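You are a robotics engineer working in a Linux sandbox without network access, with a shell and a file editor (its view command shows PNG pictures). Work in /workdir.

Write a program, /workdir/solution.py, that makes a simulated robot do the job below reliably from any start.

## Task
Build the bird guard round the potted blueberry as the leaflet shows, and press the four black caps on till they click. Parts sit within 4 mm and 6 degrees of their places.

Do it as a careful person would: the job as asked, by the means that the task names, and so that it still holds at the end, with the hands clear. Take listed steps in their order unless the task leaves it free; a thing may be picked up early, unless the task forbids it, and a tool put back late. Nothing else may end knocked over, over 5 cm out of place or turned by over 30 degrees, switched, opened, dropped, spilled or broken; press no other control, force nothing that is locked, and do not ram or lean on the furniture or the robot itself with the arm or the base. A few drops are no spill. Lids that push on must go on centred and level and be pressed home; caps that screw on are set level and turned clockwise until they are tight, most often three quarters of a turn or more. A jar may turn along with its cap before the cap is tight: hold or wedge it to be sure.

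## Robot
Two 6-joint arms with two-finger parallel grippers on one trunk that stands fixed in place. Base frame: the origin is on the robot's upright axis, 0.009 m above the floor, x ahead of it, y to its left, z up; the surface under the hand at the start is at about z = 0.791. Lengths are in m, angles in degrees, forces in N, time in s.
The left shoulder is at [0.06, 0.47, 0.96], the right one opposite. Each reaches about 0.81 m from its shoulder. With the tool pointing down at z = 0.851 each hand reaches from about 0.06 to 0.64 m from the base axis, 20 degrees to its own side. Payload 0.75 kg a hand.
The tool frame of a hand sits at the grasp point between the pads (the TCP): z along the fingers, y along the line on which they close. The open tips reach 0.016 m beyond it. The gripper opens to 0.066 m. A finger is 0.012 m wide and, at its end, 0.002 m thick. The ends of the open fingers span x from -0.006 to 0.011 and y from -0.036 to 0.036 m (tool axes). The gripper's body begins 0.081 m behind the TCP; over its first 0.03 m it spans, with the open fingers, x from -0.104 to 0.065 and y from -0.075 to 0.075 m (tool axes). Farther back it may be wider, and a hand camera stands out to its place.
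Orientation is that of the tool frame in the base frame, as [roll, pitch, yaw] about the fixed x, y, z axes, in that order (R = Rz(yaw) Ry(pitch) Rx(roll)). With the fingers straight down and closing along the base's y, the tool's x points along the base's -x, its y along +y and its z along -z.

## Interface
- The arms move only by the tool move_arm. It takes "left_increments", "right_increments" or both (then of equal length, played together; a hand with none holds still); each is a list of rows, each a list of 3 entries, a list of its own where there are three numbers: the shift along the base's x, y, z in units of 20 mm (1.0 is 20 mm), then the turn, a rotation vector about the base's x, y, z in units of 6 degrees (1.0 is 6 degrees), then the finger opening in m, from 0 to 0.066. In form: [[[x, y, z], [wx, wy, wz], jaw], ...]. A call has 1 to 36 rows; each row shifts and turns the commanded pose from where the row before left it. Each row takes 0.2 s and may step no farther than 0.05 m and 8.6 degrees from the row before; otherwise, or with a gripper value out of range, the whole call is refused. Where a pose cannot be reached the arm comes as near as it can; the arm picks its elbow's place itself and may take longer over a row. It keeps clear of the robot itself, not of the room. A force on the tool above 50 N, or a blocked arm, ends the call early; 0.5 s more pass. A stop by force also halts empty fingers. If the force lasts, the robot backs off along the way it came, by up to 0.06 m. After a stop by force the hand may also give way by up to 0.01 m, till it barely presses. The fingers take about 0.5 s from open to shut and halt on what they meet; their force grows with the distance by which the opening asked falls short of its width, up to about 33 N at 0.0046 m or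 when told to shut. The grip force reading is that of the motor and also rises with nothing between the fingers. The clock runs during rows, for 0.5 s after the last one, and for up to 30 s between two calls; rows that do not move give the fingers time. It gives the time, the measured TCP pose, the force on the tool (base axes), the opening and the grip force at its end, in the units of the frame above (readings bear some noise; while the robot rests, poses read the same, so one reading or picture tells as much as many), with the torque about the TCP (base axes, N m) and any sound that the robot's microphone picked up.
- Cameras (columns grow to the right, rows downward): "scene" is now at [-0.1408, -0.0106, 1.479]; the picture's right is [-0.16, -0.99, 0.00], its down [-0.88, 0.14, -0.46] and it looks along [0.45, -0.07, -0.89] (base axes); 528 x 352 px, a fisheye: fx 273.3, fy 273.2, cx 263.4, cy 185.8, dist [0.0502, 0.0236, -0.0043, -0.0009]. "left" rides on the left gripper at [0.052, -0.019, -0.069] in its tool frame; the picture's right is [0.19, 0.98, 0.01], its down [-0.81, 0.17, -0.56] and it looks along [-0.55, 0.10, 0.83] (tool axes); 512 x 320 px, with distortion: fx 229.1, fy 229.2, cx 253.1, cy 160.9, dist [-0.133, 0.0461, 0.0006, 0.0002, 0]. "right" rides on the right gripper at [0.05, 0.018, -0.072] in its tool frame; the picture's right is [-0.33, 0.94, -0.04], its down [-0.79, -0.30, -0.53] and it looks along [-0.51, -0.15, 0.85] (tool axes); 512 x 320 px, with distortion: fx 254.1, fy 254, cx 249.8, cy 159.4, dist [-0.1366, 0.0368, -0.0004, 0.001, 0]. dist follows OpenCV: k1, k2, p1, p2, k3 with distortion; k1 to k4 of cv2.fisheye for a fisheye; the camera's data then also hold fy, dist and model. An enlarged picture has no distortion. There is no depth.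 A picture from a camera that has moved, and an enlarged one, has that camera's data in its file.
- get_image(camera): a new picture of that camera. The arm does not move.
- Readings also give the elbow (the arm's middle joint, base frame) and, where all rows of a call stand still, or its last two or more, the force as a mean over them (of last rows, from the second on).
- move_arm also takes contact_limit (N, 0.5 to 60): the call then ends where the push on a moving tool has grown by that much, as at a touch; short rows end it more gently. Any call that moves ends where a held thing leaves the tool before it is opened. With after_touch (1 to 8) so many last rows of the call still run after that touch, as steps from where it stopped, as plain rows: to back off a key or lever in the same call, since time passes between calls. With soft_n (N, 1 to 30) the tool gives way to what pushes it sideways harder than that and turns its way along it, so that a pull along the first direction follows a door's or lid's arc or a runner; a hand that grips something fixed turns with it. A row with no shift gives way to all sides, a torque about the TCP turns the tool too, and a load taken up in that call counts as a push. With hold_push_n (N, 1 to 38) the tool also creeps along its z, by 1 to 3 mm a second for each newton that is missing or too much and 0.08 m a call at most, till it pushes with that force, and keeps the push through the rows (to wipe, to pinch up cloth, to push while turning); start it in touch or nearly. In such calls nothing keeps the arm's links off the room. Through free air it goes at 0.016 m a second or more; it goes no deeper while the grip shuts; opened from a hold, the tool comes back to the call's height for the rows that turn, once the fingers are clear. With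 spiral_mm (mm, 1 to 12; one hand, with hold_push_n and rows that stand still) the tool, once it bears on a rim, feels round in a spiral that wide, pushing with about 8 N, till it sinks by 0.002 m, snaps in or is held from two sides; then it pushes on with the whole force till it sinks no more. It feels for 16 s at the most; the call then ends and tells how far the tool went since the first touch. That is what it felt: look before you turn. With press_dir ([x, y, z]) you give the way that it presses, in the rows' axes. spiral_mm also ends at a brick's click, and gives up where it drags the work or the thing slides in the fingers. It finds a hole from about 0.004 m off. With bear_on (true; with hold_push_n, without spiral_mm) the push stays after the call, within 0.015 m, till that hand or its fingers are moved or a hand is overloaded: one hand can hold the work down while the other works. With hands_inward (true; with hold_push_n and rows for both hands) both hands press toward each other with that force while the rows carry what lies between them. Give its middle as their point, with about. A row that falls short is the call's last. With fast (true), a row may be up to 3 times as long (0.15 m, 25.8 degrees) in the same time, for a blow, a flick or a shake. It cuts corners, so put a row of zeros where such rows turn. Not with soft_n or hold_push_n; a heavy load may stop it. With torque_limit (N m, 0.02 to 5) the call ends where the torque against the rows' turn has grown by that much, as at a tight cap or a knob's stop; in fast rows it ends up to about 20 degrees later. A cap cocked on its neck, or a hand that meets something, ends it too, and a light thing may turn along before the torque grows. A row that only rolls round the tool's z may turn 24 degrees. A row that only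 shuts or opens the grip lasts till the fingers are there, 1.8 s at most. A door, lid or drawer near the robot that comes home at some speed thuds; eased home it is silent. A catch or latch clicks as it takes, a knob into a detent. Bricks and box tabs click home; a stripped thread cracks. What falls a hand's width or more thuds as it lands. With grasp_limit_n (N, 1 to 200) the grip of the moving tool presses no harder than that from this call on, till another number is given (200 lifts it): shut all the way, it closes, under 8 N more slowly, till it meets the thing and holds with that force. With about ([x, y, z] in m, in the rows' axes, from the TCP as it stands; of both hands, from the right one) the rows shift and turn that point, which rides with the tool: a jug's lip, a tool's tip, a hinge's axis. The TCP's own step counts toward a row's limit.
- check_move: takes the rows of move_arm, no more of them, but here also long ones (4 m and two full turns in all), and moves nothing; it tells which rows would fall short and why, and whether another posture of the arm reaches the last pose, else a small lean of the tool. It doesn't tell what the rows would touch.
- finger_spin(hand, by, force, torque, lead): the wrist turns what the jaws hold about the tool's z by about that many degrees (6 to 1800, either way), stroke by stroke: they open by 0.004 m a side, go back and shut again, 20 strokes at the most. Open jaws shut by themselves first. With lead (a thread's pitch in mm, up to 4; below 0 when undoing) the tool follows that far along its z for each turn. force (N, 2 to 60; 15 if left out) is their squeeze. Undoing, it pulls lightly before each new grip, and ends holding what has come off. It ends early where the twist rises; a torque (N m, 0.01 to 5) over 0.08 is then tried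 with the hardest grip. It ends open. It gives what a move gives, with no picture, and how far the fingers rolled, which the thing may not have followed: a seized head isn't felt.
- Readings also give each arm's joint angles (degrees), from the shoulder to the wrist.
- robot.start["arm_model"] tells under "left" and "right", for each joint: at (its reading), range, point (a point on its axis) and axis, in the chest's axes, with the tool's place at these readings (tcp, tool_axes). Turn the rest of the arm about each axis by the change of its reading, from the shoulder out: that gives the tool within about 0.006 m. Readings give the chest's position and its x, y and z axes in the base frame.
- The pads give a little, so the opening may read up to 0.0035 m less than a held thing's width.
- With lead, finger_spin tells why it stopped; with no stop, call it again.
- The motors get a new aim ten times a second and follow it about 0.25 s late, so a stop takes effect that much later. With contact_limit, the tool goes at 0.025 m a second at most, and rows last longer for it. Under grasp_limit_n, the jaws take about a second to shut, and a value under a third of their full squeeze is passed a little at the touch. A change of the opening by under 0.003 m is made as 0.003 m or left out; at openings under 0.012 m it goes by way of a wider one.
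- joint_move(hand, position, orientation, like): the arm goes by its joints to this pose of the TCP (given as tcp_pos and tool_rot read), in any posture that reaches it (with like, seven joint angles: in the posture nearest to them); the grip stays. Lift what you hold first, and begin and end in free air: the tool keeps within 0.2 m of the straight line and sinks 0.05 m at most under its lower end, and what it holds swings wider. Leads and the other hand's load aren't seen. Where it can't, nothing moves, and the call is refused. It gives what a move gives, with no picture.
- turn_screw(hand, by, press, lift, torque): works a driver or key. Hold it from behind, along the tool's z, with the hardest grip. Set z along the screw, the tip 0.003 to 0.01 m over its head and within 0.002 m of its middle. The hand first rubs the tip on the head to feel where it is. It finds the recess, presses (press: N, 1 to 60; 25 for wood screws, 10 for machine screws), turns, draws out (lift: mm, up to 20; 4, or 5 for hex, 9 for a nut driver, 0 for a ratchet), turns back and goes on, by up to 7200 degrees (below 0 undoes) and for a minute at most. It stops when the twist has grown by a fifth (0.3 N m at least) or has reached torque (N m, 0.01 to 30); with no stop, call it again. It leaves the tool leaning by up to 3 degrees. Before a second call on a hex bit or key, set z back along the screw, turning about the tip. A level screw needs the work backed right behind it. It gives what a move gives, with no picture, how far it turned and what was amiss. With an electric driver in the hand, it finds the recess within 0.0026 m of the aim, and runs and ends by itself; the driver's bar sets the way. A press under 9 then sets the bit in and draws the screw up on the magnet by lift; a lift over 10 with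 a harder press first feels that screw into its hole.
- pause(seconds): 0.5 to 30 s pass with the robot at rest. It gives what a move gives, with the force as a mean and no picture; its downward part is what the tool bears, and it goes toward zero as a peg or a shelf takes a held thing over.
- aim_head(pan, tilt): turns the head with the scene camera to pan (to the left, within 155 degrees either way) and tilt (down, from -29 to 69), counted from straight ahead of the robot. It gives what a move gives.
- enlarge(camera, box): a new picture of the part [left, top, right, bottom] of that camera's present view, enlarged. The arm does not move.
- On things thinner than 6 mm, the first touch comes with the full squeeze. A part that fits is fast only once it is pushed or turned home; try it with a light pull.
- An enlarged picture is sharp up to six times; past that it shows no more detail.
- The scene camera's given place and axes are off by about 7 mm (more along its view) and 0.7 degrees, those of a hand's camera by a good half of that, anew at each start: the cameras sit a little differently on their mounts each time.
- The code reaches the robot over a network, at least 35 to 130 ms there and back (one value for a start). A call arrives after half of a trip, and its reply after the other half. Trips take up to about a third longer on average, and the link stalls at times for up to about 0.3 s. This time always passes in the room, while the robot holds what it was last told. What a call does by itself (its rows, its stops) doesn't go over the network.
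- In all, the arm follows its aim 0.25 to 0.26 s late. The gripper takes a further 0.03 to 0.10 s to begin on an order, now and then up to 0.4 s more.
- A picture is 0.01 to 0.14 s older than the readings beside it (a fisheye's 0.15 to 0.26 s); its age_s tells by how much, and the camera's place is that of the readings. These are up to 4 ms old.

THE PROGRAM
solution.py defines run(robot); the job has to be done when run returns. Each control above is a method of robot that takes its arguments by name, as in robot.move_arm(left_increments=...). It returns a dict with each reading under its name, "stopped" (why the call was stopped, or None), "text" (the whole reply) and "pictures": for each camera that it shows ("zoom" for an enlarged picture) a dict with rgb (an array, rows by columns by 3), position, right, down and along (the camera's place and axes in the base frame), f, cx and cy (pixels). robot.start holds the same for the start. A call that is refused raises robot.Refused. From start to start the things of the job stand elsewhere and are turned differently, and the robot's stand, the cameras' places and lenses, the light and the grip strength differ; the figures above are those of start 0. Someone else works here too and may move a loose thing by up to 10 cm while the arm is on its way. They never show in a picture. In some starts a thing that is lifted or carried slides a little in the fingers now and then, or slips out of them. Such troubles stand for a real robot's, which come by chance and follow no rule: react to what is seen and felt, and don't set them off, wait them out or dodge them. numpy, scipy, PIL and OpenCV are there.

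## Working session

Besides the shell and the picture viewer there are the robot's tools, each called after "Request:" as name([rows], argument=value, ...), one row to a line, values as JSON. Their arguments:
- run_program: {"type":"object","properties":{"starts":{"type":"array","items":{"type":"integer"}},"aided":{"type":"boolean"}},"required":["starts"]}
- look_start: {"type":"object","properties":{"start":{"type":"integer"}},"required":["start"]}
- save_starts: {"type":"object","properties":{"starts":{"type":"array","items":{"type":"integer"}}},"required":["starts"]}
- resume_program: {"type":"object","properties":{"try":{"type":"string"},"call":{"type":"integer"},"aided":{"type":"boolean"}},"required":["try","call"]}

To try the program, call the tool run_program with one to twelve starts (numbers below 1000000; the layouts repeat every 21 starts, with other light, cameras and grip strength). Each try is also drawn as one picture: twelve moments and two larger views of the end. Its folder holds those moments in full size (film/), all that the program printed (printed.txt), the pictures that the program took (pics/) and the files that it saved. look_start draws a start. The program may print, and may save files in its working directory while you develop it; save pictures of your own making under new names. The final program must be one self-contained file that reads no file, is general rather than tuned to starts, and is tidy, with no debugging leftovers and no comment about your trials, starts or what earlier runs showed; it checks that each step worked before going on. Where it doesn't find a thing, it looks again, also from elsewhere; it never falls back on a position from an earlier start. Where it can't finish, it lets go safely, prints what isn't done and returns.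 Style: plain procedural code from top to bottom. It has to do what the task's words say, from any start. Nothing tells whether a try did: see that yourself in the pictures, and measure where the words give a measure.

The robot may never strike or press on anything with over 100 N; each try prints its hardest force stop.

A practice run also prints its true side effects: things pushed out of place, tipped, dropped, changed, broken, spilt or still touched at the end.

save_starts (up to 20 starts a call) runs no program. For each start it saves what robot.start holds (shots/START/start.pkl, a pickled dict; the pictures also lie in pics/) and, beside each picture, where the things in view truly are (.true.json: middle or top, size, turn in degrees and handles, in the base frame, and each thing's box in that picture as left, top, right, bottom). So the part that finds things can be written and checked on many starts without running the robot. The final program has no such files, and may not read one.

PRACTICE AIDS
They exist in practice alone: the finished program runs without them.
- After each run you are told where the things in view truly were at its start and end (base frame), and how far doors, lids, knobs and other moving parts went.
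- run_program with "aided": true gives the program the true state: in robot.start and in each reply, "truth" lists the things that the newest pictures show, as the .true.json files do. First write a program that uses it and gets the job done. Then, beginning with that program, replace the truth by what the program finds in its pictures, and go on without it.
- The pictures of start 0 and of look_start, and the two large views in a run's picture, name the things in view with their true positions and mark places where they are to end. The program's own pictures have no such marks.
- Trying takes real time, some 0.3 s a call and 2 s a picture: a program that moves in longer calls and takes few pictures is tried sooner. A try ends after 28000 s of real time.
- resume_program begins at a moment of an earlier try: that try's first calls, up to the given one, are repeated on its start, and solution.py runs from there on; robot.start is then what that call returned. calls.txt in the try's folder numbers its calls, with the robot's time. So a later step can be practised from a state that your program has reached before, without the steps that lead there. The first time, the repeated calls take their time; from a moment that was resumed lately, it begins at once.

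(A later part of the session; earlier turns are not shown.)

```bash
cd /workdir && cat src/d_motion.py
```

```text
# ---------------------------------------------------------------- driving the arms

OPEN = 0.066
REST = np.array([0, -42, 92, 0, 100, 0.0])
SAG = np.array([0, 0.18, 0.12, 0.7, 0.4, 0])  # degrees that a joint hangs below its command per N m
GIVE = np.array([0, 0.21, 0.22, 0.7, 0.5, 0])  # and that its command must lead it per N m of a push


def friction(hand, q):
    """By how many degrees each joint stops short of its command."""
    return np.array([0.08, 0.15 + 0.1 * abs(gravity_torques(hand, q)[1]), 0.3, 0.15, 0.15, 0.02])


def reading_error(hand, q):
    """True joint angles less their readings."""
    return arms[hand]['offsets'] + arms[hand]['flex'] * gravity_torques(hand, q)


def read_pose(reply, hand):
    T = shift(*reply[hand + '_tcp_pos'])
    T[:3, :3] = Rotation.from_euler('xyz', reply[hand + '_tool_rot'], degrees=True).as_matrix()
    return T


def as_read(hand):
    """Turns a pose of the truly mounted arm into one as the robot reckons it."""
    return shift(*shoulder(hand)) @ inv(arms[hand]['shoulder'])


def take_readings(reply):
    state['reply'] = reply
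    for hand, arm in arms.items():
        arm['read'] = inverse(hand, inv(as_read(hand)) @ read_pose(reply, hand))
        arm['q'] = arm['read'] + reading_error(hand, arm['read'])
        arm['width'] = reply[hand + '_gripper_width']
        if arm['held']:
            arm['held']['pose'] = tool_pose(hand) @ inv(arm['grip'])


def tool_pose(hand):
    return forward(hand, arms[hand]['q'])


def resting_command(hand):
    """The joint command that would hold the arm where it is, were there no friction."""
    q = arms[hand]['read']
    return q - SAG * gravity_torques(hand, q)


def send(hand, commands, **options):
    """Move through these joint commands, a row for each."""
    arm, rows = arms[hand], []
    poses = as_read(hand) @ forward(hand, [arm['command'], *commands])
    for A, B in zip(poses, poses[1:]):
        step = between(A, B)
        n = int(max(np.linalg.norm(step[:3]) / 0.049, np.degrees(np.linalg.norm(step[3:])) / 8.5)) + 1
        rows += [[(step[:3] / n / 0.02).tolist(), (np.degrees(step[3:]) / n / 6).tolist(), float(arm['jaw'])]] * n
    arm['command'] = commands[-1]
    for i in range(0, len(rows), 36):
        reply = state['robot'].move_arm(**{hand + '_increments': rows[i:i + 36]}, **options)
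        take_readings(reply)
        state['clicks'] += any(sound in str(reply.get('heard')) for sound in ('click', 'snap'))
        if reply['stopped'] or 'out of reach' in reply['text']:
            arm['command'] = arm['read'] if reply['stopped'] else resting_command(hand)
            raise Setback(f"the {hand} arm was stopped ({reply['stopped'] or 'out of reach'})")


def drive(hand, path, free=True):
    """Follow true joint angles, allowing for sag and friction. In free air, learn from where the arm ends up."""
    arm, commands = arms[hand], []
    last = arm['q'] if free else arm['aim']
    lead = np.clip(arm['command'] - resting_command(hand), -friction(hand, last), friction(hand, last)) \
        if free else arm['lead']
    for q in path:
        moving = np.abs(q - last) > 0.06
        lead = np.where(moving, friction(hand, q) * np.sign(q - last), lead)
        last = np.where(moving, q, last)
        read = q - reading_error(hand, q)
        commands.append(read - SAG * gravity_torques(hand, read) + lead)
    arm['aim'], arm['lead'] = path[-1], lead
    send(hand, commands)
    if free:
        arm['command'] = arm['command'] + 0.5 * np.clip(arm['q'] - path[-1], -1.5, 1.5)


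def straight(hand, poses, step):
    """Joint angles along straight lines from the first tool pose through the others."""
    way = []
    for A, B in zip(poses, poses[1:]):
        d = between(A, B)
        n = int(max(np.linalg.norm(d[:3]), 0.15 * np.linalg.norm(d[3:])) / step) + 1
        way += [nudge(A, d * (i + 1) / n) for i in range(n)]
    path = inverse(hand, np.array(way))
    if path[:, 2].min() < 17 or path[:, 4].min() < 6 or np.abs(np.diff([arms[hand]['q'], *path], axis=0)).max() > 60:
        raise Setback(f'the {hand} arm cannot go straight there')
    return path


def glide(hand, *poses, step=0.008):
    drive(hand, straight(hand, [tool_pose(hand), *poses], step))


def feel(hand, *poses, step=0.003):
    """Glide on from the last aim while in touch with something."""
    drive(hand, straight(hand, [forward(hand, arms[hand]['aim']), *poses], step), free=False)


def settle(hand, pose, within, point=(0, 0, 0), height=0.002):
    """Correct the tool's pose till this point of it is within that distance sideways and that height."""
    for _ in range(5):
        miss = apply(tool_pose(hand), point) - apply(pose, point)
        if np.linalg.norm(miss[:2]) < within and abs(miss[Z]) < height \
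                and np.linalg.norm(between(tool_pose(hand), pose)[3:]) < 0.005 + 10 * within:
            return
        glide(hand, shift(z=miss[Z] * (abs(miss[Z]) < height)) @ pose)


def set_jaw(hand, opening, **options):
    arms[hand]['jaw'] = min(opening, OPEN)
    send(hand, [arms[hand]['command']], **options)


# ---------------------------------------------------------------- keeping clear

def gripper_things(hand, tool, opening):
    finger = shift(y=opening / 2)
    return [{'kind': kind, 'pose': pose, 'hand': hand} for kind, pose in
            (('finger', tool @ finger), ('finger', tool @ np.diag([1, -1, 1, 1]) @ finger), (hand, tool))]


def arm_things(hand, q=None, opening=None):
    _, fore, _, tool = links(hand, arms[hand]['q'] if q is None else q)
    return gripper_things(hand, tool, arms[hand]['width'] if opening is None else opening) \
        + [{'kind': 'forearm', 'pose': fore, 'hand': hand}]


def cloud(group):
    return np.vstack([body(t) for t in group])


def barrier(group):
    return (np.array([middle_of(t) for t in group], np.float32),
            np.array([shapes[t['kind']]['radius'] for t in group]), [walls([t]) for t in group])


def surroundings(*left_out):
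    return without(things, *left_out) + state['room']


def gap(points, obstacles, enough=0.03):
    """The least distance from the points to a barrier, or enough if it is more."""
    middles, radii, solids = obstacles
    points = np.float32(points)
    near = (points ** 2).sum(1)[:, None] - 2 * points @ middles.T + (middles ** 2).sum(1) < (radii + enough) ** 2
    for i in np.flatnonzero(near.any(0)):
        planes, first = solids[i]
        distances = points[near[:, i]] @ planes[:, :3].T + planes[:, 3]
        enough = min(enough, np.maximum.reduceat(distances, first, axis=1).min())
    return enough


def stride(hand, a, b):
    """Roughly how far the hand travels between two postures."""
    poses = forward(hand, np.linspace(a, b, 5))
    marks = poses[:, :3] @ np.array([[0, 0, 0, 1], [0.25, 0, 0, 1], [0, 0.25, 0, 1], [0, 0, -0.25, 1]]).T
    return np.linalg.norm(np.diff(marks, axis=0), axis=1).sum(0).max() + 1e-6


def levelled(hand, q):
    """The posture, changed so that a held plant stays upright."""
    arm = arms[hand]
    if not arm['held'] or arm['held']['kind'] != 'plant':
        return q
    tool = forward(hand, q)
    up = (tool @ inv(arm['grip']))[:3, Z]
    return inverse(hand, nudge(tool, [0, 0, 0, *unit(np.cross(up, [0, 0, 1])) * np.arccos(min(up[Z], 1))]))


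def branch(hand, q, toward, boldness):
    """A random posture near this one, but higher."""
    if chance.random() < 0.4:
        return inverse(hand, shift(*chance.uniform(0, 0.2 * boldness) * chance.normal([0, 0, 1], 0.4)) @ forward(hand, q))
    q = q + chance.uniform(0, boldness, 6) * (toward - q)
    up = chance.uniform(0, 50 * boldness)
    bend = up * chance.uniform(-0.2, 1.5)
    return q + [0, -up, bend, 0, (up - bend) * np.cos(np.radians(q[3])), 0]


def route(hand, goal):
    """Postures that lead to the goal clear of everything, or None."""
    arm = arms[hand]
    held, start = arm['held'], arm['q']
    obstacles = barrier(surroundings(held) + arm_things(OTHER[hand]))

    def room(q):
        level = levelled(hand, q)
        moving = arm_things(hand, level, max(arm['width'], arm['jaw']))
        if held:
            moving.append({'kind': held['kind'], 'pose': moving[2]['pose'] @ inv(arm['grip'])})
        return gap(cloud(moving), obstacles) if np.abs(level - q).max() < 8 or strain(level) < 0.9 else -1

    ends = [(forward(hand, q)[:3, 3], room(q) - 0.002) for q in (start, goal)]

    def clear(a, b):
        for q in chance.permutation(np.linspace(a, b, int(stride(hand, a, b) / 0.015) + 2)):
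            tcp = forward(hand, q)[:3, 3]
            if room(q) < min(margin, *(free + 6 * margin * np.linalg.norm(tcp - end) for end, free in ends)):
                return False
        return True

    trees = [[start]], [[goal]]
    for attempt in range(1200 * (ends[1][1] > -0.004)):
        margin = 0.02 - 0.012 * attempt / 1200
        own, others = trees[attempt % 2], trees[1 - attempt % 2]
        way = own[int(len(own) * chance.random() ** 2)]
        if attempt:
            way = way + [branch(hand, way[-1], others[0][0], min(1, 0.2 + attempt / 200))]
            if strain(way[-1]) > 5 or not clear(*way[-2:]):
                continue
            own.append(way)
        onward = min(others, key=lambda other: np.abs((other[-1] - way[-1]) * [1, 3, 2, 1, 1, 0.5]).sum())
        if clear(way[-1], onward[-1]):
            way = (way + onward[::-1])[::1 - 2 * (attempt % 2)]
            for i in [*range(1, len(way) - 1)] * 3:
                tighter = (way[i - 1] + 2 * way[i] + way[i + 1]) / 4
                if clear(way[i - 1], tighter) and clear(tighter, way[i + 1]):
                    way[i] = tighter
            return way
    return None


def travel(hand, goal, opening=None):
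    """Go to a posture by a clear way; the other arm makes room if need be."""
    arm, other = arms[hand], OTHER[hand]
    if opening is not None:
        arm['jaw'] = opening
    way = route(hand, goal)
    if way is None and goal is not REST and not arms[other]['held']:
        rest(other)
        way = route(hand, goal)
    if way is None:
        raise Setback(f'the {hand} arm finds no clear way')
    reached = np.cumsum([0] + [stride(hand, a, b) for a, b in zip(way, way[1:])])
    rows = int(reached[-1] / (0.026 if arm['held'] else 0.034)) + 3
    pace = np.minimum(np.minimum(np.arange(rows) + 1, np.arange(rows, 0, -1)), 3)
    progress = np.cumsum(pace) / pace.sum() * reached[-1]
    path = np.transpose([np.interp(progress, reached, joint) for joint in np.transpose(way)])
    drive(hand, [levelled(hand, q) for q in path])


def rest(hand):
    if np.abs(arms[hand]['q'] - REST).max() > 8:
        travel(hand, REST)


def viewpoints(hand, target, headings, tilts, distances, rolls=(0,)):
    """Postures in which the hand's camera sees the target past the fingers."""
    mount = arms[hand]['mount']
    bearing, tilt, distance, roll = grid(headings, tilts, distances, rolls)
    sight = shift(*target) @ turn(Z, bearing) @ turn(Y, 180 - tilt) @ turn(Z, roll) @ shift(z=-distance)
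    postures = inverse(hand, sight @ turn(Y, lean(mount) - 15) @ shift(*-mount[:3, 3]))
    return postures[strain(postures) < 0.5]


def look(points, cameras=('scene', 'left', 'right'), margin=0.015):
    """Enlarged views of the points from those cameras that see enough of them."""
    views = []
    for camera in cameras:
        eye = camera_pose(camera)[:3, 3]
        if np.mean(hidden(eye, points, blockers())) < 0.94 \
                and (camera == 'scene' or np.linalg.norm(points.mean(0) - eye) < 0.5):
            views.append(snap(camera, points[~hidden(eye, points, arm_things('left') + arm_things('right'))], margin))
    return [view for view in views if view]


def blockers(*left_out):
    return without(things, *left_out) + arm_things('left') + arm_things('right')
```

```bash
cd /workdir && cat src/e_survey.py
```

```text
# ---------------------------------------------------------------- finding the parts

COLOUR = {'base': 'green', 'panel': 'green', 'roof': 'green', 'saucer': 'red', 'scarer': 'red',
          'plant': 'black', 'cap': 'black', 'post': 'grey'}
FLAT = 'board', 'base', 'roof'  # things that a part can lie on
FALLEN = {'post': [90], 'cap': [83], 'scarer': [70]}  # how far a part tilts when it lies on its side
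COUNT = {'post': 4, 'panel': 4, 'cap': 4}
SURE = {'base': 0.5, 'saucer': 0.55, 'plant': 0.5, 'post': 0.45, 'panel': 0.45, 'roof': 0.45, 'cap': 0.5, 'scarer': 0.4}
FOLD = {'base': 90, 'post': 90, 'roof': 90, 'panel': 180, 'scarer': 60}  # the turn after which a part looks the same


def colour_mask(view, colour):
    """From 0 to 1, how well each pixel has that colour."""
    image = cv2.blur(view['image'], (3, 3))
    r, g, b = cv2.split(np.log(image / view['white']))
    light, hue = (r + g + b) / 3, np.maximum(abs(r - g), abs(b - g))
    fits = {'green': lambda: (g - r - 0.04) / 0.1,
            'red': lambda: (r - g - 0.16) / 0.1,
            'grey': lambda: np.minimum((0.14 - hue) / 0.06, (-0.4 - light) / 0.3),
            'black': lambda: np.minimum((0.2 - hue) / 0.08, (-0.8 - light) / 0.3)}
    return np.clip(fits[colour](), 0, 1)


def silhouette(view, group):
    mask = np.zeros(view['image'].shape[:2], np.uint8)
    for thing in group:
        for corners in shapes[thing['kind']]['corners']:
            P = apply(projection(view) @ thing['pose'], corners)
            if P[:, Z].min() > 0.005:
                cv2.fillConvexPoly(mask, cv2.convexHull(np.int32((P[:, :2] / P[:, 2:]).round())), 1)
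    return mask


def coloured_field(view, kind, known):
    """The edge field near pixels of that kind's colour, less what the known things account for."""
    mask = colour_mask(view, COLOUR[kind]) * (1 - cv2.dilate(silhouette(view, known), np.ones((3, 3))))
    mask = cv2.dilate(cv2.erode(mask, np.ones((3, 3))), np.ones((11, 11)))
    return edge_field(view, 3) * mask[..., None]


def likeness(view, pose, hiding):
    """Up to 1, how exactly a cap's outline lies on edges, and how much darker the picture is inside it than outside."""
    cap = {'kind': 'cap', 'pose': pose}
    _, _, miss, weight = edge_equations(view, cap, hiding, 2)
    pixels, normals, _ = draw_edges(view, pose, outline(view, 'cap', pose))
    sides = np.float32([pixels + 3 * normals, pixels - 3 * normals])
    rim = np.diff(cv2.remap(silhouette(view, [cap]), sides, None, cv2.INTER_NEAREST).astype(int), axis=0)
    light = np.log(colours_at(view, sides)) @ [2, 0, -1]
    darker = -(rim * np.clip(np.diff(light, axis=0) / 0.2, -1, 1)).sum() / (np.abs(rim).sum() + 1)
    return 0.7 * np.sum(np.sign(weight) * np.exp(-np.square(miss))) / max(len(miss), 25) + 0.3 * darker


def sweep(view, field, kind, batches, count):
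    """The likeliest of many poses, which come in batches that are turned alike."""
    found, scores = [np.zeros((0, 4, 4))], [[]]
    for poses in filter(len, batches):
        typical = shift(*(poses[:, :3, 3].mean(0) - poses[len(poses) // 2, :3, 3])) @ poses[len(poses) // 2]
        edges = chance.permutation(outline(view, kind, typical))
        for samples, keep in ((28, len(poses) // 15 + 20), (250, 20)):
            score = agreement(view, field, edges[:samples], typical, poses) / (len(edges[:samples]) + 20)
            best = np.argsort(-score)[:keep]
            poses, score = poses[best], score[best]
        found.append(poses)
        scores.append(score)
    poses = np.concatenate(found)[np.argsort(-np.concatenate(scores))]
    distinct = []
    while len(poses) and len(distinct) < count:
        distinct.append(poses[0])
        poses = poses[(np.linalg.norm(poses[:, :3, 3] - poses[0, :3, 3], axis=1) > 0.007)
                      | (np.abs(poses[:, :3, :3] - poses[0, :3, :3]).max((1, 2)) > 0.35)]
    return distinct


def mm(length):
    """A length of the kit, from its drawing."""
    return np.multiply(length, state['scale'])


def guard():
    """The base and what has been built on it."""
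    return [t for t in things if t.get('fitted')]


def loose(kind):
    return [t for t in things if t['kind'] == kind and not t.get('fitted')]


def holder(part):
    return next((hand for hand, arm in arms.items() if arm['held'] is part), None)


def relief(trim=2):
    """A map in cells of 2 mm of the height of all that a part can lie on, trimmed all round by so many cells."""
    heights = np.full((900, 900), state['board']['pose'][Z, 3] - mm(BOARD_THICK), np.float32)
    solids = [apply(t['pose'], corners) for t in things for corners in shapes[t['kind']]['corners']
              if t['kind'] in FLAT and not holder(t)]
    for corners in sorted(solids, key=lambda c: c[:, Z].max()):
        cv2.fillConvexPoly(heights, cv2.convexHull(cell(corners)), corners[:, Z].max())
    return cv2.erode(heights, np.ones((2 * trim + 1,) * 2))


def cell(points):
    return np.clip(np.int32(points[..., :2] * 500 + 450), 0, 899)


def height_at(heights, points):
    cells = cell(points)
    return heights[cells[..., Y], cells[..., X]]


def resting(kind, stance, spots, heights):
    """The poses of a part that is lowered in this stance onto these spots."""
    centred = shift(*-apply(stance, shapes[kind]['middle'])) @ stance
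    points = apply(centred, shapes[kind]['skin'][::len(shapes[kind]['skin']) // 80 + 1])
    floor = height_at(heights, np.float32(spots[:, None, :2]) + np.float32(points[:, :2]))
    return shift(*spots[:, :2].T, (floor - points[:, Z]).max(1)) @ centred


def bench_spots(step):
    """A grid of places all over the board and the bench round it."""
    x, y = np.meshgrid(np.arange(-0.22, 0.3, step), np.arange(-0.47, 0.52, step))
    return apply(state['board']['pose'], np.dstack([x, y, 0 * x]))


def stances(kind):
    """The ways in which a part can stand."""
    return turn(Z, np.arange(0, FOLD.get(kind, 1), 15 if kind == 'post' else 4))


def lying(tilts, step):
    tilt, yaw = grid(tilts, np.arange(0, 360, step))
    return turn(Z, yaw) @ turn(Y, tilt)


def find_base(view):
    spots = shift(*grid(0.5 + span(0.2, 0.005), span(0.3, 0.005), [state['board height']]))
    guesses = sweep(view, coloured_field(view, 'base', []), 'base', (spots @ turn(Z, a) for a in span(44, 4)), 3)
    return best_match([view], 'base', guesses, leeway(8, 8, 0.3, 2), [])


def find_board(view):
    """Find the base and the board, and level the scene camera by the board."""
    pose, score = find_base(view)
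    base = {'kind': 'base', 'pose': pose, 'fitted': True}
    spots = shift(*pose[:3, 3]) @ shift(*grid(span(0.13, 0.004), span(0.13, 0.004)))
    guesses = sweep(view, edge_field(view, 3), 'board', (spots @ turn(Z, a) for a in span(16, 1)), 4)
    pose, board_score = best_match([view], 'board', guesses, leeway(3, 2, 0.4, 0.5), [base])
    if score < 0.55 or board_score < 0.3:
        raise Setback('the base was not found on its board')
    state['board'] = {'kind': 'board', 'pose': pose}
    things[:] = [base, state['board']]
    correct_head(view, upright(pose) @ inv(pose))
    base['pose'] = upright(base['pose'])
    fit([view], [([base], leeway(3, 3, 0, 1))], [])


def correct_head(view, move):
    """Move the scene camera, and along with it all that it has seen."""
    state['head error'], view['eye'] = move @ state['head error'], move @ view['eye']
    move_group(things, move @ things[0]['pose'])
    state['room'] = [{'kind': 'stand', 'pose': np.eye(4)}, {'kind': 'bench', 'pose': state['board']['pose']}]


def dark_spots(view, count):
    """The places at which something small, round and dark grey shows most clearly."""
    spots = bench_spots(0.002)
    spots[..., Z] = height_at(relief(), spots) + mm(13)
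    mask = colour_mask(view, 'grey') * (1 - silhouette(view, [t for t in blockers() if t['kind'] not in FLAT]))
    mask = cv2.remap(mask, np.float32(project(view, spots)), None, cv2.INTER_LINEAR)
    mask = cv2.morphologyEx(mask, cv2.MORPH_OPEN, cv2.getStructuringElement(cv2.MORPH_ELLIPSE, (7, 7)))
    blobs = cv2.GaussianBlur(mask, (0, 0), 5) - cv2.GaussianBlur(mask, (0, 0), 12)
    peaks = (blobs == cv2.dilate(blobs, np.ones((13, 13)))) & (blobs > 0.1)
    return list(spots[peaks][np.argsort(-blobs[peaks])[:count]])


def cap_near(view, spot, reach, hiding):
    """The best match for a cap that stands, lies or leans near this spot. It must also fill its outline."""
    eye, middle, found = view['eye'][:3, 3], shapes['cap']['middle'], []
    spots = shift(*spot) @ shift(*grid(span(reach, 0.0015), span(reach, 0.0015)))
    for family, count, handicap in ((stances('cap'), 1, 0.02), (lying(FALLEN['cap'], 12), 6, 0),
                                    (lying([62, 108], 12), 5, 0.07), (turn(Y, [180]), 1, 0.04)):
        for guess in sweep(view, edge_field(view, 1), 'cap', (spots @ s @ shift(*-middle) for s in family), count):
            pose, score = best_match([view], 'cap', [guess], leeway(1, 0.3, 2, 5), hiding)
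            found.append((pose, 0.35 * score + 0.65 * likeness(view, pose, hiding) - handicap))
    pose, score = max(found, key=lambda result: result[1])
    along_ray = span(0.03, 0.001)[:, None] * unit(eye - apply(pose, middle))
    points = body({'kind': 'cap', 'pose': pose}) + along_ray[:, None]
    free = (points[..., Z] > height_at(relief(), points)).all(1)
    return shift(*along_ray[free.argmax()]) @ pose, score


def has_room(kind, pose):
    """Whether a part could be there, next to the known things."""
    return gap(body({'kind': kind, 'pose': pose}), barrier(without(things, state['board']))) > -0.004 and all(
        np.linalg.norm(apply(pose, shapes[kind]['middle']) - middle_of(t)) > 0.018 for t in things if t['kind'] == kind)


def find_caps(view, former):
    spots = [apply(pose, shapes['cap']['middle']) for pose in former] + dark_spots(view, 20)
    found = [cap_near(view, spot, 0.012, blockers()) for spot in spots]
    for pose, score in sorted(found, key=lambda result: -result[1]):
        if missing('cap') and score > SURE['cap'] + 0.1 and has_room('cap', pose):
            things.append({'kind': 'cap', 'pose': pose, 'score': score})


def missing(kind):
    return COUNT.get(kind, 1) - sum(t['kind'] == kind for t in things)


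def holder_poses(kind):
    yaws = range(0, FOLD[kind], 15) if kind == 'scarer' else [0]
    return [state['board']['pose'] @ shift(*mm(at)) @ turn(Z, yaw) for at in HOLDERS.get(kind, []) for yaw in yaws]


def stands_at(part, pose):
    """Whether a part is about upright in that place, or above it."""
    miss = (part['pose'] - pose)[:3, 3]
    return np.linalg.norm(miss[:2]) < 0.015 and miss[Z] > -0.01 and lean(part['pose']) < 30


def find_parts(view, kind, former=()):
    """Find the loose parts of a kind: where they were, in the board's holders, or anywhere on the bench."""
    if kind == 'cap':
        return find_caps(view, former)
    freedom = np.diag([0.001, 0.004, 0.0005, 0, 0.02, 0.01]) if kind == 'panel' else leeway(1.5, 0.8, 0.5, 3)
    likely = [(pose, 0) for pose in former] + [(pose, 0.1) for pose in holder_poses(kind)]
    spots, heights = bench_spots(0.004).reshape(-1, 3), relief()
    spots = spots[framed(view, spots)]
    for _ in range(missing(kind)):
        found = [(None, SURE[kind] + 0.05)]
        for guess, bonus in likely:
            if has_room(kind, guess):
                pose, score = best_match([view], kind, [guess], freedom, blockers())
                found.append((pose, score + bonus))
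        for family, good in ((stances(kind), 0.72), (lying(FALLEN.get(kind, []), 4), found[0][1])):
            if max(score for _, score in found) <= good:
                field = coloured_field(view, kind, without(things, state['board']))
                for guess in sweep(view, field, kind, (resting(kind, stance, spots, heights) for stance in family), 5):
                    if has_room(kind, guess):
                        found.append(best_match([view], kind, [guess], loose_leeway(kind), blockers()))
        pose, score = max(found, key=lambda result: result[1])
        if pose is None:
            return
        things.append({'kind': kind, 'pose': pose, 'score': score})


def survey(view):
    """Find the loose parts afresh, but for those that stay out of sight behind the guard."""
    former = [t for t in without(things, state['board'], *guard()) if not t.get('clicked')
              and (t.get('lost') or np.mean(hidden(view['eye'][:3, 3], body(t), guard())) < 0.5)]
    things[:] = without(things, *former)
    for kind in ('saucer', 'plant', 'roof', 'post', 'panel', 'scarer', 'cap'):
        find_parts(view, kind, [t['pose'] for t in former if t['kind'] == kind])


def loose_leeway(kind):
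    return leeway(2.5, *{'cap': (1, 5, 8), 'post': (0.5, 0.3, 6), 'panel': (0.5, 1.5, 2)}.get(kind, (0.7, 0.3, 2)))


# ---------------------------------------------------------------- calibration

def sight_base(hand):
    """The base's pose in the frame of the hand's camera, or None."""
    base = things[0]
    view = snap(hand, body(base), 0.035)
    if view is None:
        return None
    eye = view['eye']
    ray = turn(X, 15)
    about_ray = eye @ ray @ turn(Z, span(9, 3)) @ inv(eye @ ray)
    a, b, c = grid(span(8, 0.4), span(8, 0.4), span(0.016, 0.016))
    across_ray = eye @ turn(X, a) @ turn(Y, b) @ shift(z=c) @ inv(eye)
    guesses = sweep(view, edge_field(view, 3), 'base', (across_ray @ pose for pose in about_ray @ base['pose']), 2)
    view['camera'] = 'scene'  # holds the camera still in the fit
    seen = {'kind': 'base', 'pose': best_match([view], 'base', guesses, leeway(4, 4, 1.5, 1.5), arm_things(hand))[0]}
    fit([view], [([seen], leeway(20, 20, 5, 5))], arm_things(hand))
    return inv(eye) @ seen['pose'] if rate([view], 'base', seen['pose'][None], 1, arm_things(hand))[0] > 0.45 else None


def tour(hand, count):
    """Sight the base from postures that differ as much as they can."""
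    target = middle_of(things[0])
    bearing = heading(target - shoulder(hand))
    choice = viewpoints(hand, target, bearing + span(75, 25), (15, 28, 40, 52, 62), (0.27, 0.31, 0.39, 0.47),
                        span(120, 40))
    obstacles = barrier(surroundings() + arm_things(OTHER[hand]))
    choice = np.array([q for q in choice if gap(cloud(arm_things(hand, q, OPEN)), obstacles) > 0.02])
    scaled = np.c_[choice * [2, 3, 2, 1, 1.5, 0.6], 900 * np.linalg.norm(forward(hand, choice)[:, :3, 3] - target, axis=1)]
    chosen = [chance.integers(len(choice))]
    while len(chosen) < count:
        chosen.append(np.linalg.norm(scaled[:, None] - scaled[chosen], axis=2).min(1).argmax())
    sightings = []
    while chosen:
        nearest = min(chosen, key=lambda i: stride(hand, arms[hand]['q'], choice[i]))
        chosen.remove(nearest)
        with suppress(Setback):
            travel(hand, choice[nearest], OPEN)
            seen = sight_base(hand)
            if seen is not None:
                sightings.append((hand, arms[hand]['read'], seen))
    rest(hand)
    return sightings


def solve_calibration(sightings):
    """Set the joint offsets, flex and mounts that explain the sightings; give the base's pose and scale."""
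    per_arm = np.r_[1, 1, 1, 3, 3, 4, 0, 0.08, 0.1, 0.5, 0.5, 0, [0.003] * 3, [0.005] * 6, 0.008, 0.008, 0]
    spread = np.r_[per_arm, per_arm, 0.03, 0.03, 0.03, 0.03, 0.04]

    def adopt(x):
        x = x * spread
        for (hand, arm), own in zip(arms.items(), (x[:24], x[24:48])):
            arm.update(offsets=own[:6], flex=own[6:12], mount=nudge(arm['given mount'], own[12:18]),
                       shoulder=nudge(shift(*shoulder(hand)), own[18:]))
        return nudge(things[0]['pose'], [*x[48:51], 0, 0, x[51]]), 1 + x[52]

    def misses(x):
        base, growth = adopt(x)
        rows = []
        for hand, q, seen in sightings:
            eye = forward(hand, q + reading_error(hand, q)) @ arms[hand]['mount']
            rows.append(between(base, eye @ shift(*(growth - 1) * seen[:3, 3]) @ seen) / np.repeat([0.0005, 0.003], 3))
        return np.r_[np.ravel(rows), x]

    solution = least_squares(misses, least_squares(misses, np.zeros(len(spread))).x, loss='soft_l1', f_scale=2)
    if np.median(np.abs(solution.fun)) > 2:
        raise Setback('the views of the base do not agree')
    return adopt(solution.x)


def face_board():
    """Turn the head till the base shows on its board."""
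    robot = state['robot']
    for pan, tilt in ((0, 45), (-7, 48), (7, 42), (0, 52)):
        robot.aim_head(pan=pan, tilt=tilt)
        take_readings(robot.pause(seconds=0.5))
        state['lens']['scene'] = robot.get_image(camera='scene')['pictures']['scene']
        with suppress(Setback):
            return find_board(overview())
    raise Setback('the base is nowhere in sight')


def calibrate():
    """Gauge both arms, all cameras and the kit's size on the base."""
    shapes['kit'] = shape(0.001, [block((-230, 300), (-450, 450), (0, 155)), block((-230, 300), (200, 450), (0, 205))],
                          step=300)
    state['room'].append({'kind': 'kit', 'pose': state['board']['pose']})
    sightings = []
    for hand in SIDE:
        own = tour(hand, 11)
        if len(own) < 8:
            own += tour(hand, 7)
        if len(own) < 6:
            raise Setback(f'the {hand} camera does not make out the base')
        sightings += own
    pose, growth = solve_calibration(sightings)
    take_readings(state['reply'])
    draw_robot()
    draw_kit(state['scale'] * growth)
    state['board height'] = pose[Z, 3]
    view = overview()
    find_board(view)
    correct_head(view, pose @ inv(things[0]['pose']))
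    state['board']['pose'][Z, 3] = pose[Z, 3]
    fit([view], [([state['board']], leeway(2, 0, 0, 0.3))], things)
    return view
```

```bash
cd /workdir && cat src/f_plan.py
```

```text
# ---------------------------------------------------------------- choosing grips

# In mm: a part's width between the jaws, by how much they open wider, and how far it sinks into its seat.
WIDTH = {'base': 35.5, 'saucer': 2, 'plant': 53.8, 'post': 22.2, 'panel': 3.8, 'roof': 20.4, 'cap': 25.5, 'scarer': 51}
SPARE = {'base': 16, 'saucer': 11, 'plant': 14, 'post': 18, 'panel': 13, 'roof': 18, 'cap': 12, 'scarer': 15}
DEPTH = {'base': 0, 'saucer': 26, 'plant': 23, 'post': 26, 'panel': 163, 'roof': 21, 'cap': 16, 'scarer': 27}
DETOUR = 1.5  # the cost of a hand-over or of putting a part down on the way
HOPELESS = 8


def pointing(tilt, bearing=0):
    """The tool, tilted from straight down toward that bearing."""
    return turn(Z, bearing) @ turn(Y, 180 - np.asarray(tilt))


def square_grips(kind):
    """Tool poses in the part's frame that close squarely on it, each with a cost."""
    if kind == 'base':
        tilt, side = grid((0, 15, 30, 45), (-1, 1))
        return shift(0, side * mm(72), mm(30)) @ pointing(tilt), tilt / 200
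    if kind == 'saucer':
        tilt, side = grid((0, 12, 24, 35, 45), (-1, 1))
        wall = shift(0, side * mm(32.3), mm(14.5)) @ turn(X, -15 * side)
        return wall @ pointing(tilt) @ shift(-0.003, 0, -0.01), (tilt / 50) ** 2
    if kind == 'plant':
        tilt = np.arange(44, 70, 4)
        return shift(z=mm(53)) @ pointing(tilt), 0.0 * tilt
    if kind == 'post':
        tilt, height, back = grid((25, 35, 45, 55, 65, 75), (75, 100, 125, 155), (0, 0.009))
        return shift(z=mm(height)) @ pointing(tilt) @ shift(z=-back), height / 400 + 100 * back
    if kind == 'panel':
        tilt, offset = grid(np.arange(15, 90, 10), (-36, -18, 0, 18, 36, 56))
        return shift(0, -mm(offset), mm(PANEL_TOP - 5)) @ pointing(tilt, 90) @ shift(-0.002, 0, -0.005), \
            (offset / 90) ** 2
    if kind == 'roof':
        tilt, bearing = grid((10, 20, 30, 38, 45, 50), np.arange(0, 90, 15))
        return shift(z=mm(21)) @ pointing(tilt, bearing) @ shift(-0.003, 0, -0.005), (tilt / 80) ** 2
    if kind == 'scarer':
        tilt, bearing = grid(np.arange(20, 75, 8), np.arange(0, 60, 15))
        return shift(z=mm(64)) @ pointing(tilt, bearing) @ shift(-0.003, 0, 0.002), 0.0 * tilt
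    tilt = np.arange(15, 170, 10)
    return shift(z=mm(21)) @ pointing(tilt) @ shift(-0.004, 0, -0.01), ((tilt - 40) / 110) ** 2


def grips(kind):
    """The square grips and, at a higher cost, askew ones for a panel or cap that is hard to get at."""
    square, costs = square_grips(kind)
    if kind == 'panel':
        askew, extra = np.concatenate([square @ turn(X, angle) for angle in (-6, 6)]), np.tile(costs, 2)
    elif kind == 'cap':
        skew, tilt = grid(span(90, 15), np.arange(-175, 180, 7))
        askew = shift(z=mm(np.where(abs(skew) > 30, 15.5, 21))) @ turn(X, skew) @ pointing(tilt) @ shift(-0.004, 0, -0.012)
        extra = abs(skew) / 60
    else:
        return square, costs
    return np.concatenate([square, askew]), np.r_[costs, extra + 2.5]


def jaw_gap(kind, grip):
    """The opening with which the jaws go round a part, or let it go."""
    width = mm(WIDTH[kind])
    if kind == 'cap':
        points = apply(inv(grip), shapes[kind]['skin'])
        width = 2 * np.abs(points[np.abs(points[:, X] - 0.004) < 0.016, Y]).max()
    return min(width + mm(SPARE[kind]), OPEN)


def twins(kind, pose):
    """The poses that a part's symmetry makes the same."""
    if kind not in FOLD and lean(pose) > 20:
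        pose = pose @ turn(Z, heading(pose[Z]))
    return pose @ turn(Z, np.arange(0, 360, FOLD.get(kind, 10)))


def drawn_back(kind, tool):
    """Where the open hand is clear of the part."""
    return shift(z=0.03) @ tool @ shift(z=-0.02) if kind == 'panel' else tool @ shift(z=-0.05)


def effort(hand, kind, tools, lift):
    """The strain of reaching these tool poses, and of lifting from them."""
    q = np.array([inverse(hand, T) for T in
                  (drawn_back(kind, tools), tools, shift(z=lift / 2) @ tools, shift(z=lift) @ tools)])
    return strain(q).max(0) + (np.abs(np.diff(q, axis=0)).max((0, -1)) / 40) ** 4


def clearance(moving, points, obstacles):
    return min(gap(cloud(moving), obstacles, 0.02), gap(points, barrier(moving), 0.02))


def crowding(hand, kind, pose, grip, lift, points, obstacles):
    """The cost of how near the arm comes to things as it takes a part from this pose, or leaves it there."""
    tool, part = pose @ grip, [{'kind': kind, 'pose': pose}]
    back, up = drawn_back(kind, tool), min(lift, 0.04)
    wide, shut = jaw_gap(kind, grip), mm(WIDTH[kind])
    fingers, palm = 0.02, 0.004 + clearance(gripper_things(hand, tool, shut)[2:], cloud(part), barrier(part))
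    for T, opening in ((tool, shut), (tool, wide), (nudge(tool, between(tool, back) / 2), wide), (back, wide),
                       (shift(z=up / 2) @ tool, shut), (shift(z=up) @ tool, shut)):
        moving = gripper_things(hand, T, opening)
        fingers = min(fingers, clearance(moving[:2], points, obstacles))
        palm = min(palm, clearance(moving[2:], points, obstacles))
        if fingers < -0.001 or palm < 0.0005:
            return np.inf
    forearms = [arm_things(hand, q, wide)[-1] for q in inverse(hand, np.array([tool, back]))]
    if gap(cloud(forearms), obstacles) < 0:
        return np.inf
    tight = np.maximum(0, [1 - fingers / 0.007, 1.2 - palm / 0.014])
    return np.sum(tight ** 2 + tight ** 8)


def off_the_floor(hand, tools, opening, heights):
    """A quick test of which tool poses keep the fingertips and the camera above the bench and board."""
    marks = np.vstack([block((-3, 11), (-1, 1), [16]) * [0.001, opening / 2 + 0.002, 0.001],
                       arms[hand]['mount'][:3, 3] + [0.02, 0, 0]])
    points = marks @ tools[:, :3, :3].transpose(0, 2, 1) + tools[:, None, :3, 3]
    return (points[..., Z] > height_at(heights, points)).all(1)


def reach_costs(hand, part, grip, poses, lifts, heights):
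    """The cost of holding a part in each of these poses, if nothing stands in the way."""
    kind, tools, costs = part['kind'], poses @ grip, np.full(len(poses), np.inf)
    sound = (tools[:, Z, Z] < 0.1) & (np.abs(tools[:, Z, Y]) < 0.4)
    if kind == 'cap':
        sound &= off_the_floor(hand, tools, jaw_gap(kind, grip), heights)
    costs[sound] = effort(hand, kind, tools[sound], np.broadcast_to(lifts, len(poses))[sound])
    if holder(part) == hand:
        costs += np.abs(inverse(hand, tools) - arms[hand]['q']).max(-1) / 500
    return costs


def appraise(hand, part, grip, stops, points, obstacles, heights):
    """Ever closer lower bounds on the cost of a trip with this grip. The last one comes with a pose for each stop."""
    kind, tables, trip = part['kind'], [], []
    for poses, lifts, extra in stops:
        tables.append(extra + reach_costs(hand, part, grip, poses, lifts, heights))
        yield sum(table.min() for table in tables), None
    for table, (poses, lifts, _) in zip(tables, stops):
        checked = set()
        while (best := table.argmin()) not in checked:
            checked.add(best)
            lift = np.broadcast_to(lifts, len(poses))[best]
            table[best] += crowding(hand, kind, poses[best], grip, lift, points, obstacles)
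            yield sum(table.min() for table in tables), None
        trip.append(poses[best])
    yield sum(table.min() for table in tables), trip


def cheapest(hand, part, choice, stops, limit=HOPELESS + 4):
    """The best grip of a choice for a trip. A stop offers poses for the part, their lifts and their costs.

    Gives the cost, the grip's number and a pose for each stop."""
    scene = cloud(without(things, part)), barrier(surroundings(part)), relief(0)
    appraisals = [appraise(hand, part, grip, stops, *scene) for grip in choice[0]]
    bounds, trips = np.zeros(len(appraisals)), {}
    for _ in range(12000):
        g = (choice[1] + bounds).argmin()
        if choice[1][g] + bounds[g] > limit:
            break
        if trips.get(g):
            return choice[1][g] + bounds[g], g, trips[g]
        bounds[g], trips[g] = next(appraisals[g])
    return np.inf, g, None


def seat_stop(kind, seat):
    """A panel may be let go a little above its seat, where the posts leave the hand no room."""
    poses = twins(kind, seat)
    number, early = grid(range(len(poses)), (0, 0.01, 0.02, 0.03, 0.04) if kind == 'panel' else [0])
    return shift(z=early) @ poses[number], mm(DEPTH[kind]) + 0.012 - early, early / 0.03


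def hand_over_plans(hand, part, seat, choice, fetch):
    """Ways to pass the part in the air to the other hand, which takes it from the opposite side."""
    kind, taker = part['kind'], OTHER[hand]
    second, second_costs = square_grips(kind)
    x, y, z, yaw = grid((0.22, 0.28, 0.34), span(0.08, 0.08), (0.1, 0.16), np.arange(0, 360, 90))
    meetings = shift(x, y, z + state['board height']) @ turn(Z, yaw)
    opening = jaw_gap(kind, second[0])
    givers = [gripper_things(hand, grip, opening) for grip in choice[0]]
    for _ in range(5):
        onward, s, _ = cheapest(taker, part, (second, second_costs), [seat_stop(kind, seat)], HOPELESS)
        if onward == np.inf:  # then the part has to be handed back, to a better grip
            onward, s, _ = cheapest(taker, part, (second, second_costs), [(meetings, 0, HOPELESS)])
        second_costs[s] = np.inf
        opposite = turn(Z, 180) @ second[s]
        other = gripper_things(taker, opposite, opening)
        room = np.array([clearance(giver, cloud(other), barrier(other)) for giver in givers])
        costs = choice[1] + np.where(room < 0.005, np.inf, (1 - room / 0.02) ** 2)
        cost, g, poses = cheapest(hand, part, (choice[0], costs),
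                                  fetch + [(meetings, 0, effort(taker, kind, meetings @ opposite, 0))])
        yield {'cost': cost + onward + DETOUR, 'way': 'hand over', 'hand': hand, 'grip': choice[0][g], 'poses': poses,
               'next grip': second[s]}


def free_spots(part):
    """Places on the board before the base where there is room to put the part down."""
    x, y = grid((-115, -85), span(240, 60))
    spots = apply(state['board']['pose'], mm(np.c_[x, y, 0 * x]))
    obstacles = barrier(without(things, part, state['board']))
    room = np.array([gap(spot[None] + [0, 0, 0.01], obstacles, 0.1) for spot in spots])
    return spots[room > min(0.05, 0.9 * room.max())]


def put_down_plans(hand, part, seat, choice, fetch):
    """Ways to put the part down so that it can be taken up with a better grip, or by the other hand."""
    kind, spots = part['kind'], free_spots(part)
    grip, costs = square_grips(kind)
    ways = lying([0, *FALLEN[kind]], 30)[11:] if kind == 'cap' else stances(kind)[::2]
    poses = np.array([twins(kind, pose) for stance in ways for pose in resting(kind, stance, spots, relief())])
    tools = poses[:, :, None] @ grip
    sound = (tools[..., Z, Z] < -0.6) & (np.abs(tools[..., Z, Y]) < (0.05 if kind == 'cap' else 0.4))
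    hope = np.full(len(poses), np.inf)
    for taker in SIDE:
        seating = [cheapest(taker, part, (g[None], c[None]), [seat_stop(kind, seat)])[0] for g, c in zip(grip, costs)]
        taking = np.where(sound, strain(inverse(taker, tools)), np.inf)
        hope = np.minimum(hope, (taking + np.minimum(seating, HOPELESS)).min((1, 2)))
    for _ in range(4):
        stop = poses.reshape(-1, 4, 4), 0.03, np.repeat(hope, poses.shape[1])
        cost, g, trip = cheapest(hand, part, choice, fetch + [stop], 2 * HOPELESS)
        if cost == np.inf:
            return
        chosen = np.abs(poses - trip[-1]).max((2, 3)).min(1).argmin()
        stops = [(poses[chosen], 0.035, 0), seat_stop(kind, seat)]
        onward = min(HOPELESS + 4, *(cheapest(taker, part, (grip, costs), stops)[0] for taker in SIDE))
        yield {'cost': cost - hope[chosen] + onward + DETOUR, 'way': 'put down', 'hand': hand, 'grip': choice[0][g],
               'poses': trip}
        if onward < hope[chosen] + 1.5:
            return
        hope[chosen] = onward


def headroom(part, seat):
    """How far a part has to be lifted to be free."""
    miss = seat[:3, 3] - part['pose'][:3, 3]
    return max(0.035, (miss[Z] + mm(DEPTH[part['kind']]) + 0.012) * (np.linalg.norm(miss[:2]) < 0.025))


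def plan(parts, seat):
    """The best next trip for one of these parts toward the seat."""
    plans, trips = [], []
    for part in parts:
        kind, hand = part['kind'], holder(part)
        if hand:
            trips.append((hand, part, seat, (arms[hand]['grip'][None], np.zeros(1)), []))
        else:
            fetch = twins(kind, part['pose']), headroom(part, seat), 0
            trips += [(hand, part, seat, grips(kind), [fetch]) for hand in SIDE]
    trips = [trip for trip in trips if not trip[4] or cheapest(*trip[:2], *trip[3:])[0] < np.inf]
    for hand, part, _, choice, fetch in trips:
        cost, g, poses = cheapest(hand, part, choice, fetch + [seat_stop(part['kind'], seat)])
        plans.append({'cost': cost, 'way': 'seat', 'hand': hand, 'grip': choice[0][g], 'poses': poses, 'part': part})
    if plans and min(p['cost'] for p in plans) > DETOUR + 0.7:
        for trip in trips:
            detours = hand_over_plans if trip[1]['kind'] in ('post', 'panel') else put_down_plans
            plans += [dict(p, part=trip[1]) for p in detours(*trip)]
    if not plans or min(p['cost'] for p in plans) == np.inf:
        raise Setback(f"no hand can take the {parts[0]['kind']} to its place")
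    return min(plans, key=lambda p: p['cost'])


def seats():
    """Each part's pose on the base in the leaflet's order, the far ones first."""
    corners = [(PITCH, PITCH), (PITCH, -PITCH), (-PITCH, -PITCH), (-PITCH, PITCH)]
    roof = BASE_FLOOR + POST_SHOULDER
    order = [('saucer', 0, 0, BASE_FLOOR, 0), ('plant', 0, 0, BASE_FLOOR + SAUCER_FLOOR, 0)]
    order += [('post', x, y, BASE_FLOOR, 0) for x, y in corners]
    order += [('panel', PITCH, 0, BASE_TOP, yaw) for yaw in (0, -90, 90, 180)]
    order += [('roof', 0, 0, roof, 0)] + [('cap', x, y, roof + ROOF_PLATE, 0) for x, y in corners]
    order += [('scarer', 0, 0, roof + ROOF_PLATE, 0)]
    return [(kind, turn(Z, yaw) @ shift(*mm([x, y, z]))) for kind, x, y, z, yaw in order]


def best_stand():
    """The pose near its present one in which the arms best get the panels into all sides of the base."""
    base, (grip, costs) = things[0], square_grips('panel')
    posts = [{'kind': kind, 'pose': base['pose'] @ seat} for kind, seat in seats() if kind == 'post']
    sides = [seat_stop(kind, seat) for kind, seat in seats() if kind == 'panel']
    scene = cloud(posts), barrier(posts)
    costs = costs[:, None] + [[crowding('left', 'panel', base['pose'] @ pose, g, 0, *scene) for pose in sides[0][0]]
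                              for g in grip]
    obstacles = barrier(without(things, base, state['board']))
    x, y, yaw = grid(span(0.03, 0.015)[:3], span(0.03, 0.015), span(24, 8))
    best = np.inf, base['pose']
    for pose, distance, angle in zip(shift(x, y) @ base['pose'] @ turn(Z, yaw), np.hypot(x, y), np.abs(yaw)):
        moved = distance + angle > 0
        if distance < 0.035 and (not moved or gap(body({'kind': 'base', 'pose': pose}), obstacles) > 0.012):
            cost = moved + 10 * distance + (angle / 22) ** 3
            for poses, lifts, extra in sides:
                efforts = [effort(hand, 'panel', pose @ poses @ grip[:, None], lifts) for hand in SIDE]
                cost += min(HOPELESS, (costs + extra + efforts).min())
            best = min(best, (cost, pose), key=lambda pair: pair[0])
    return best[1]
```

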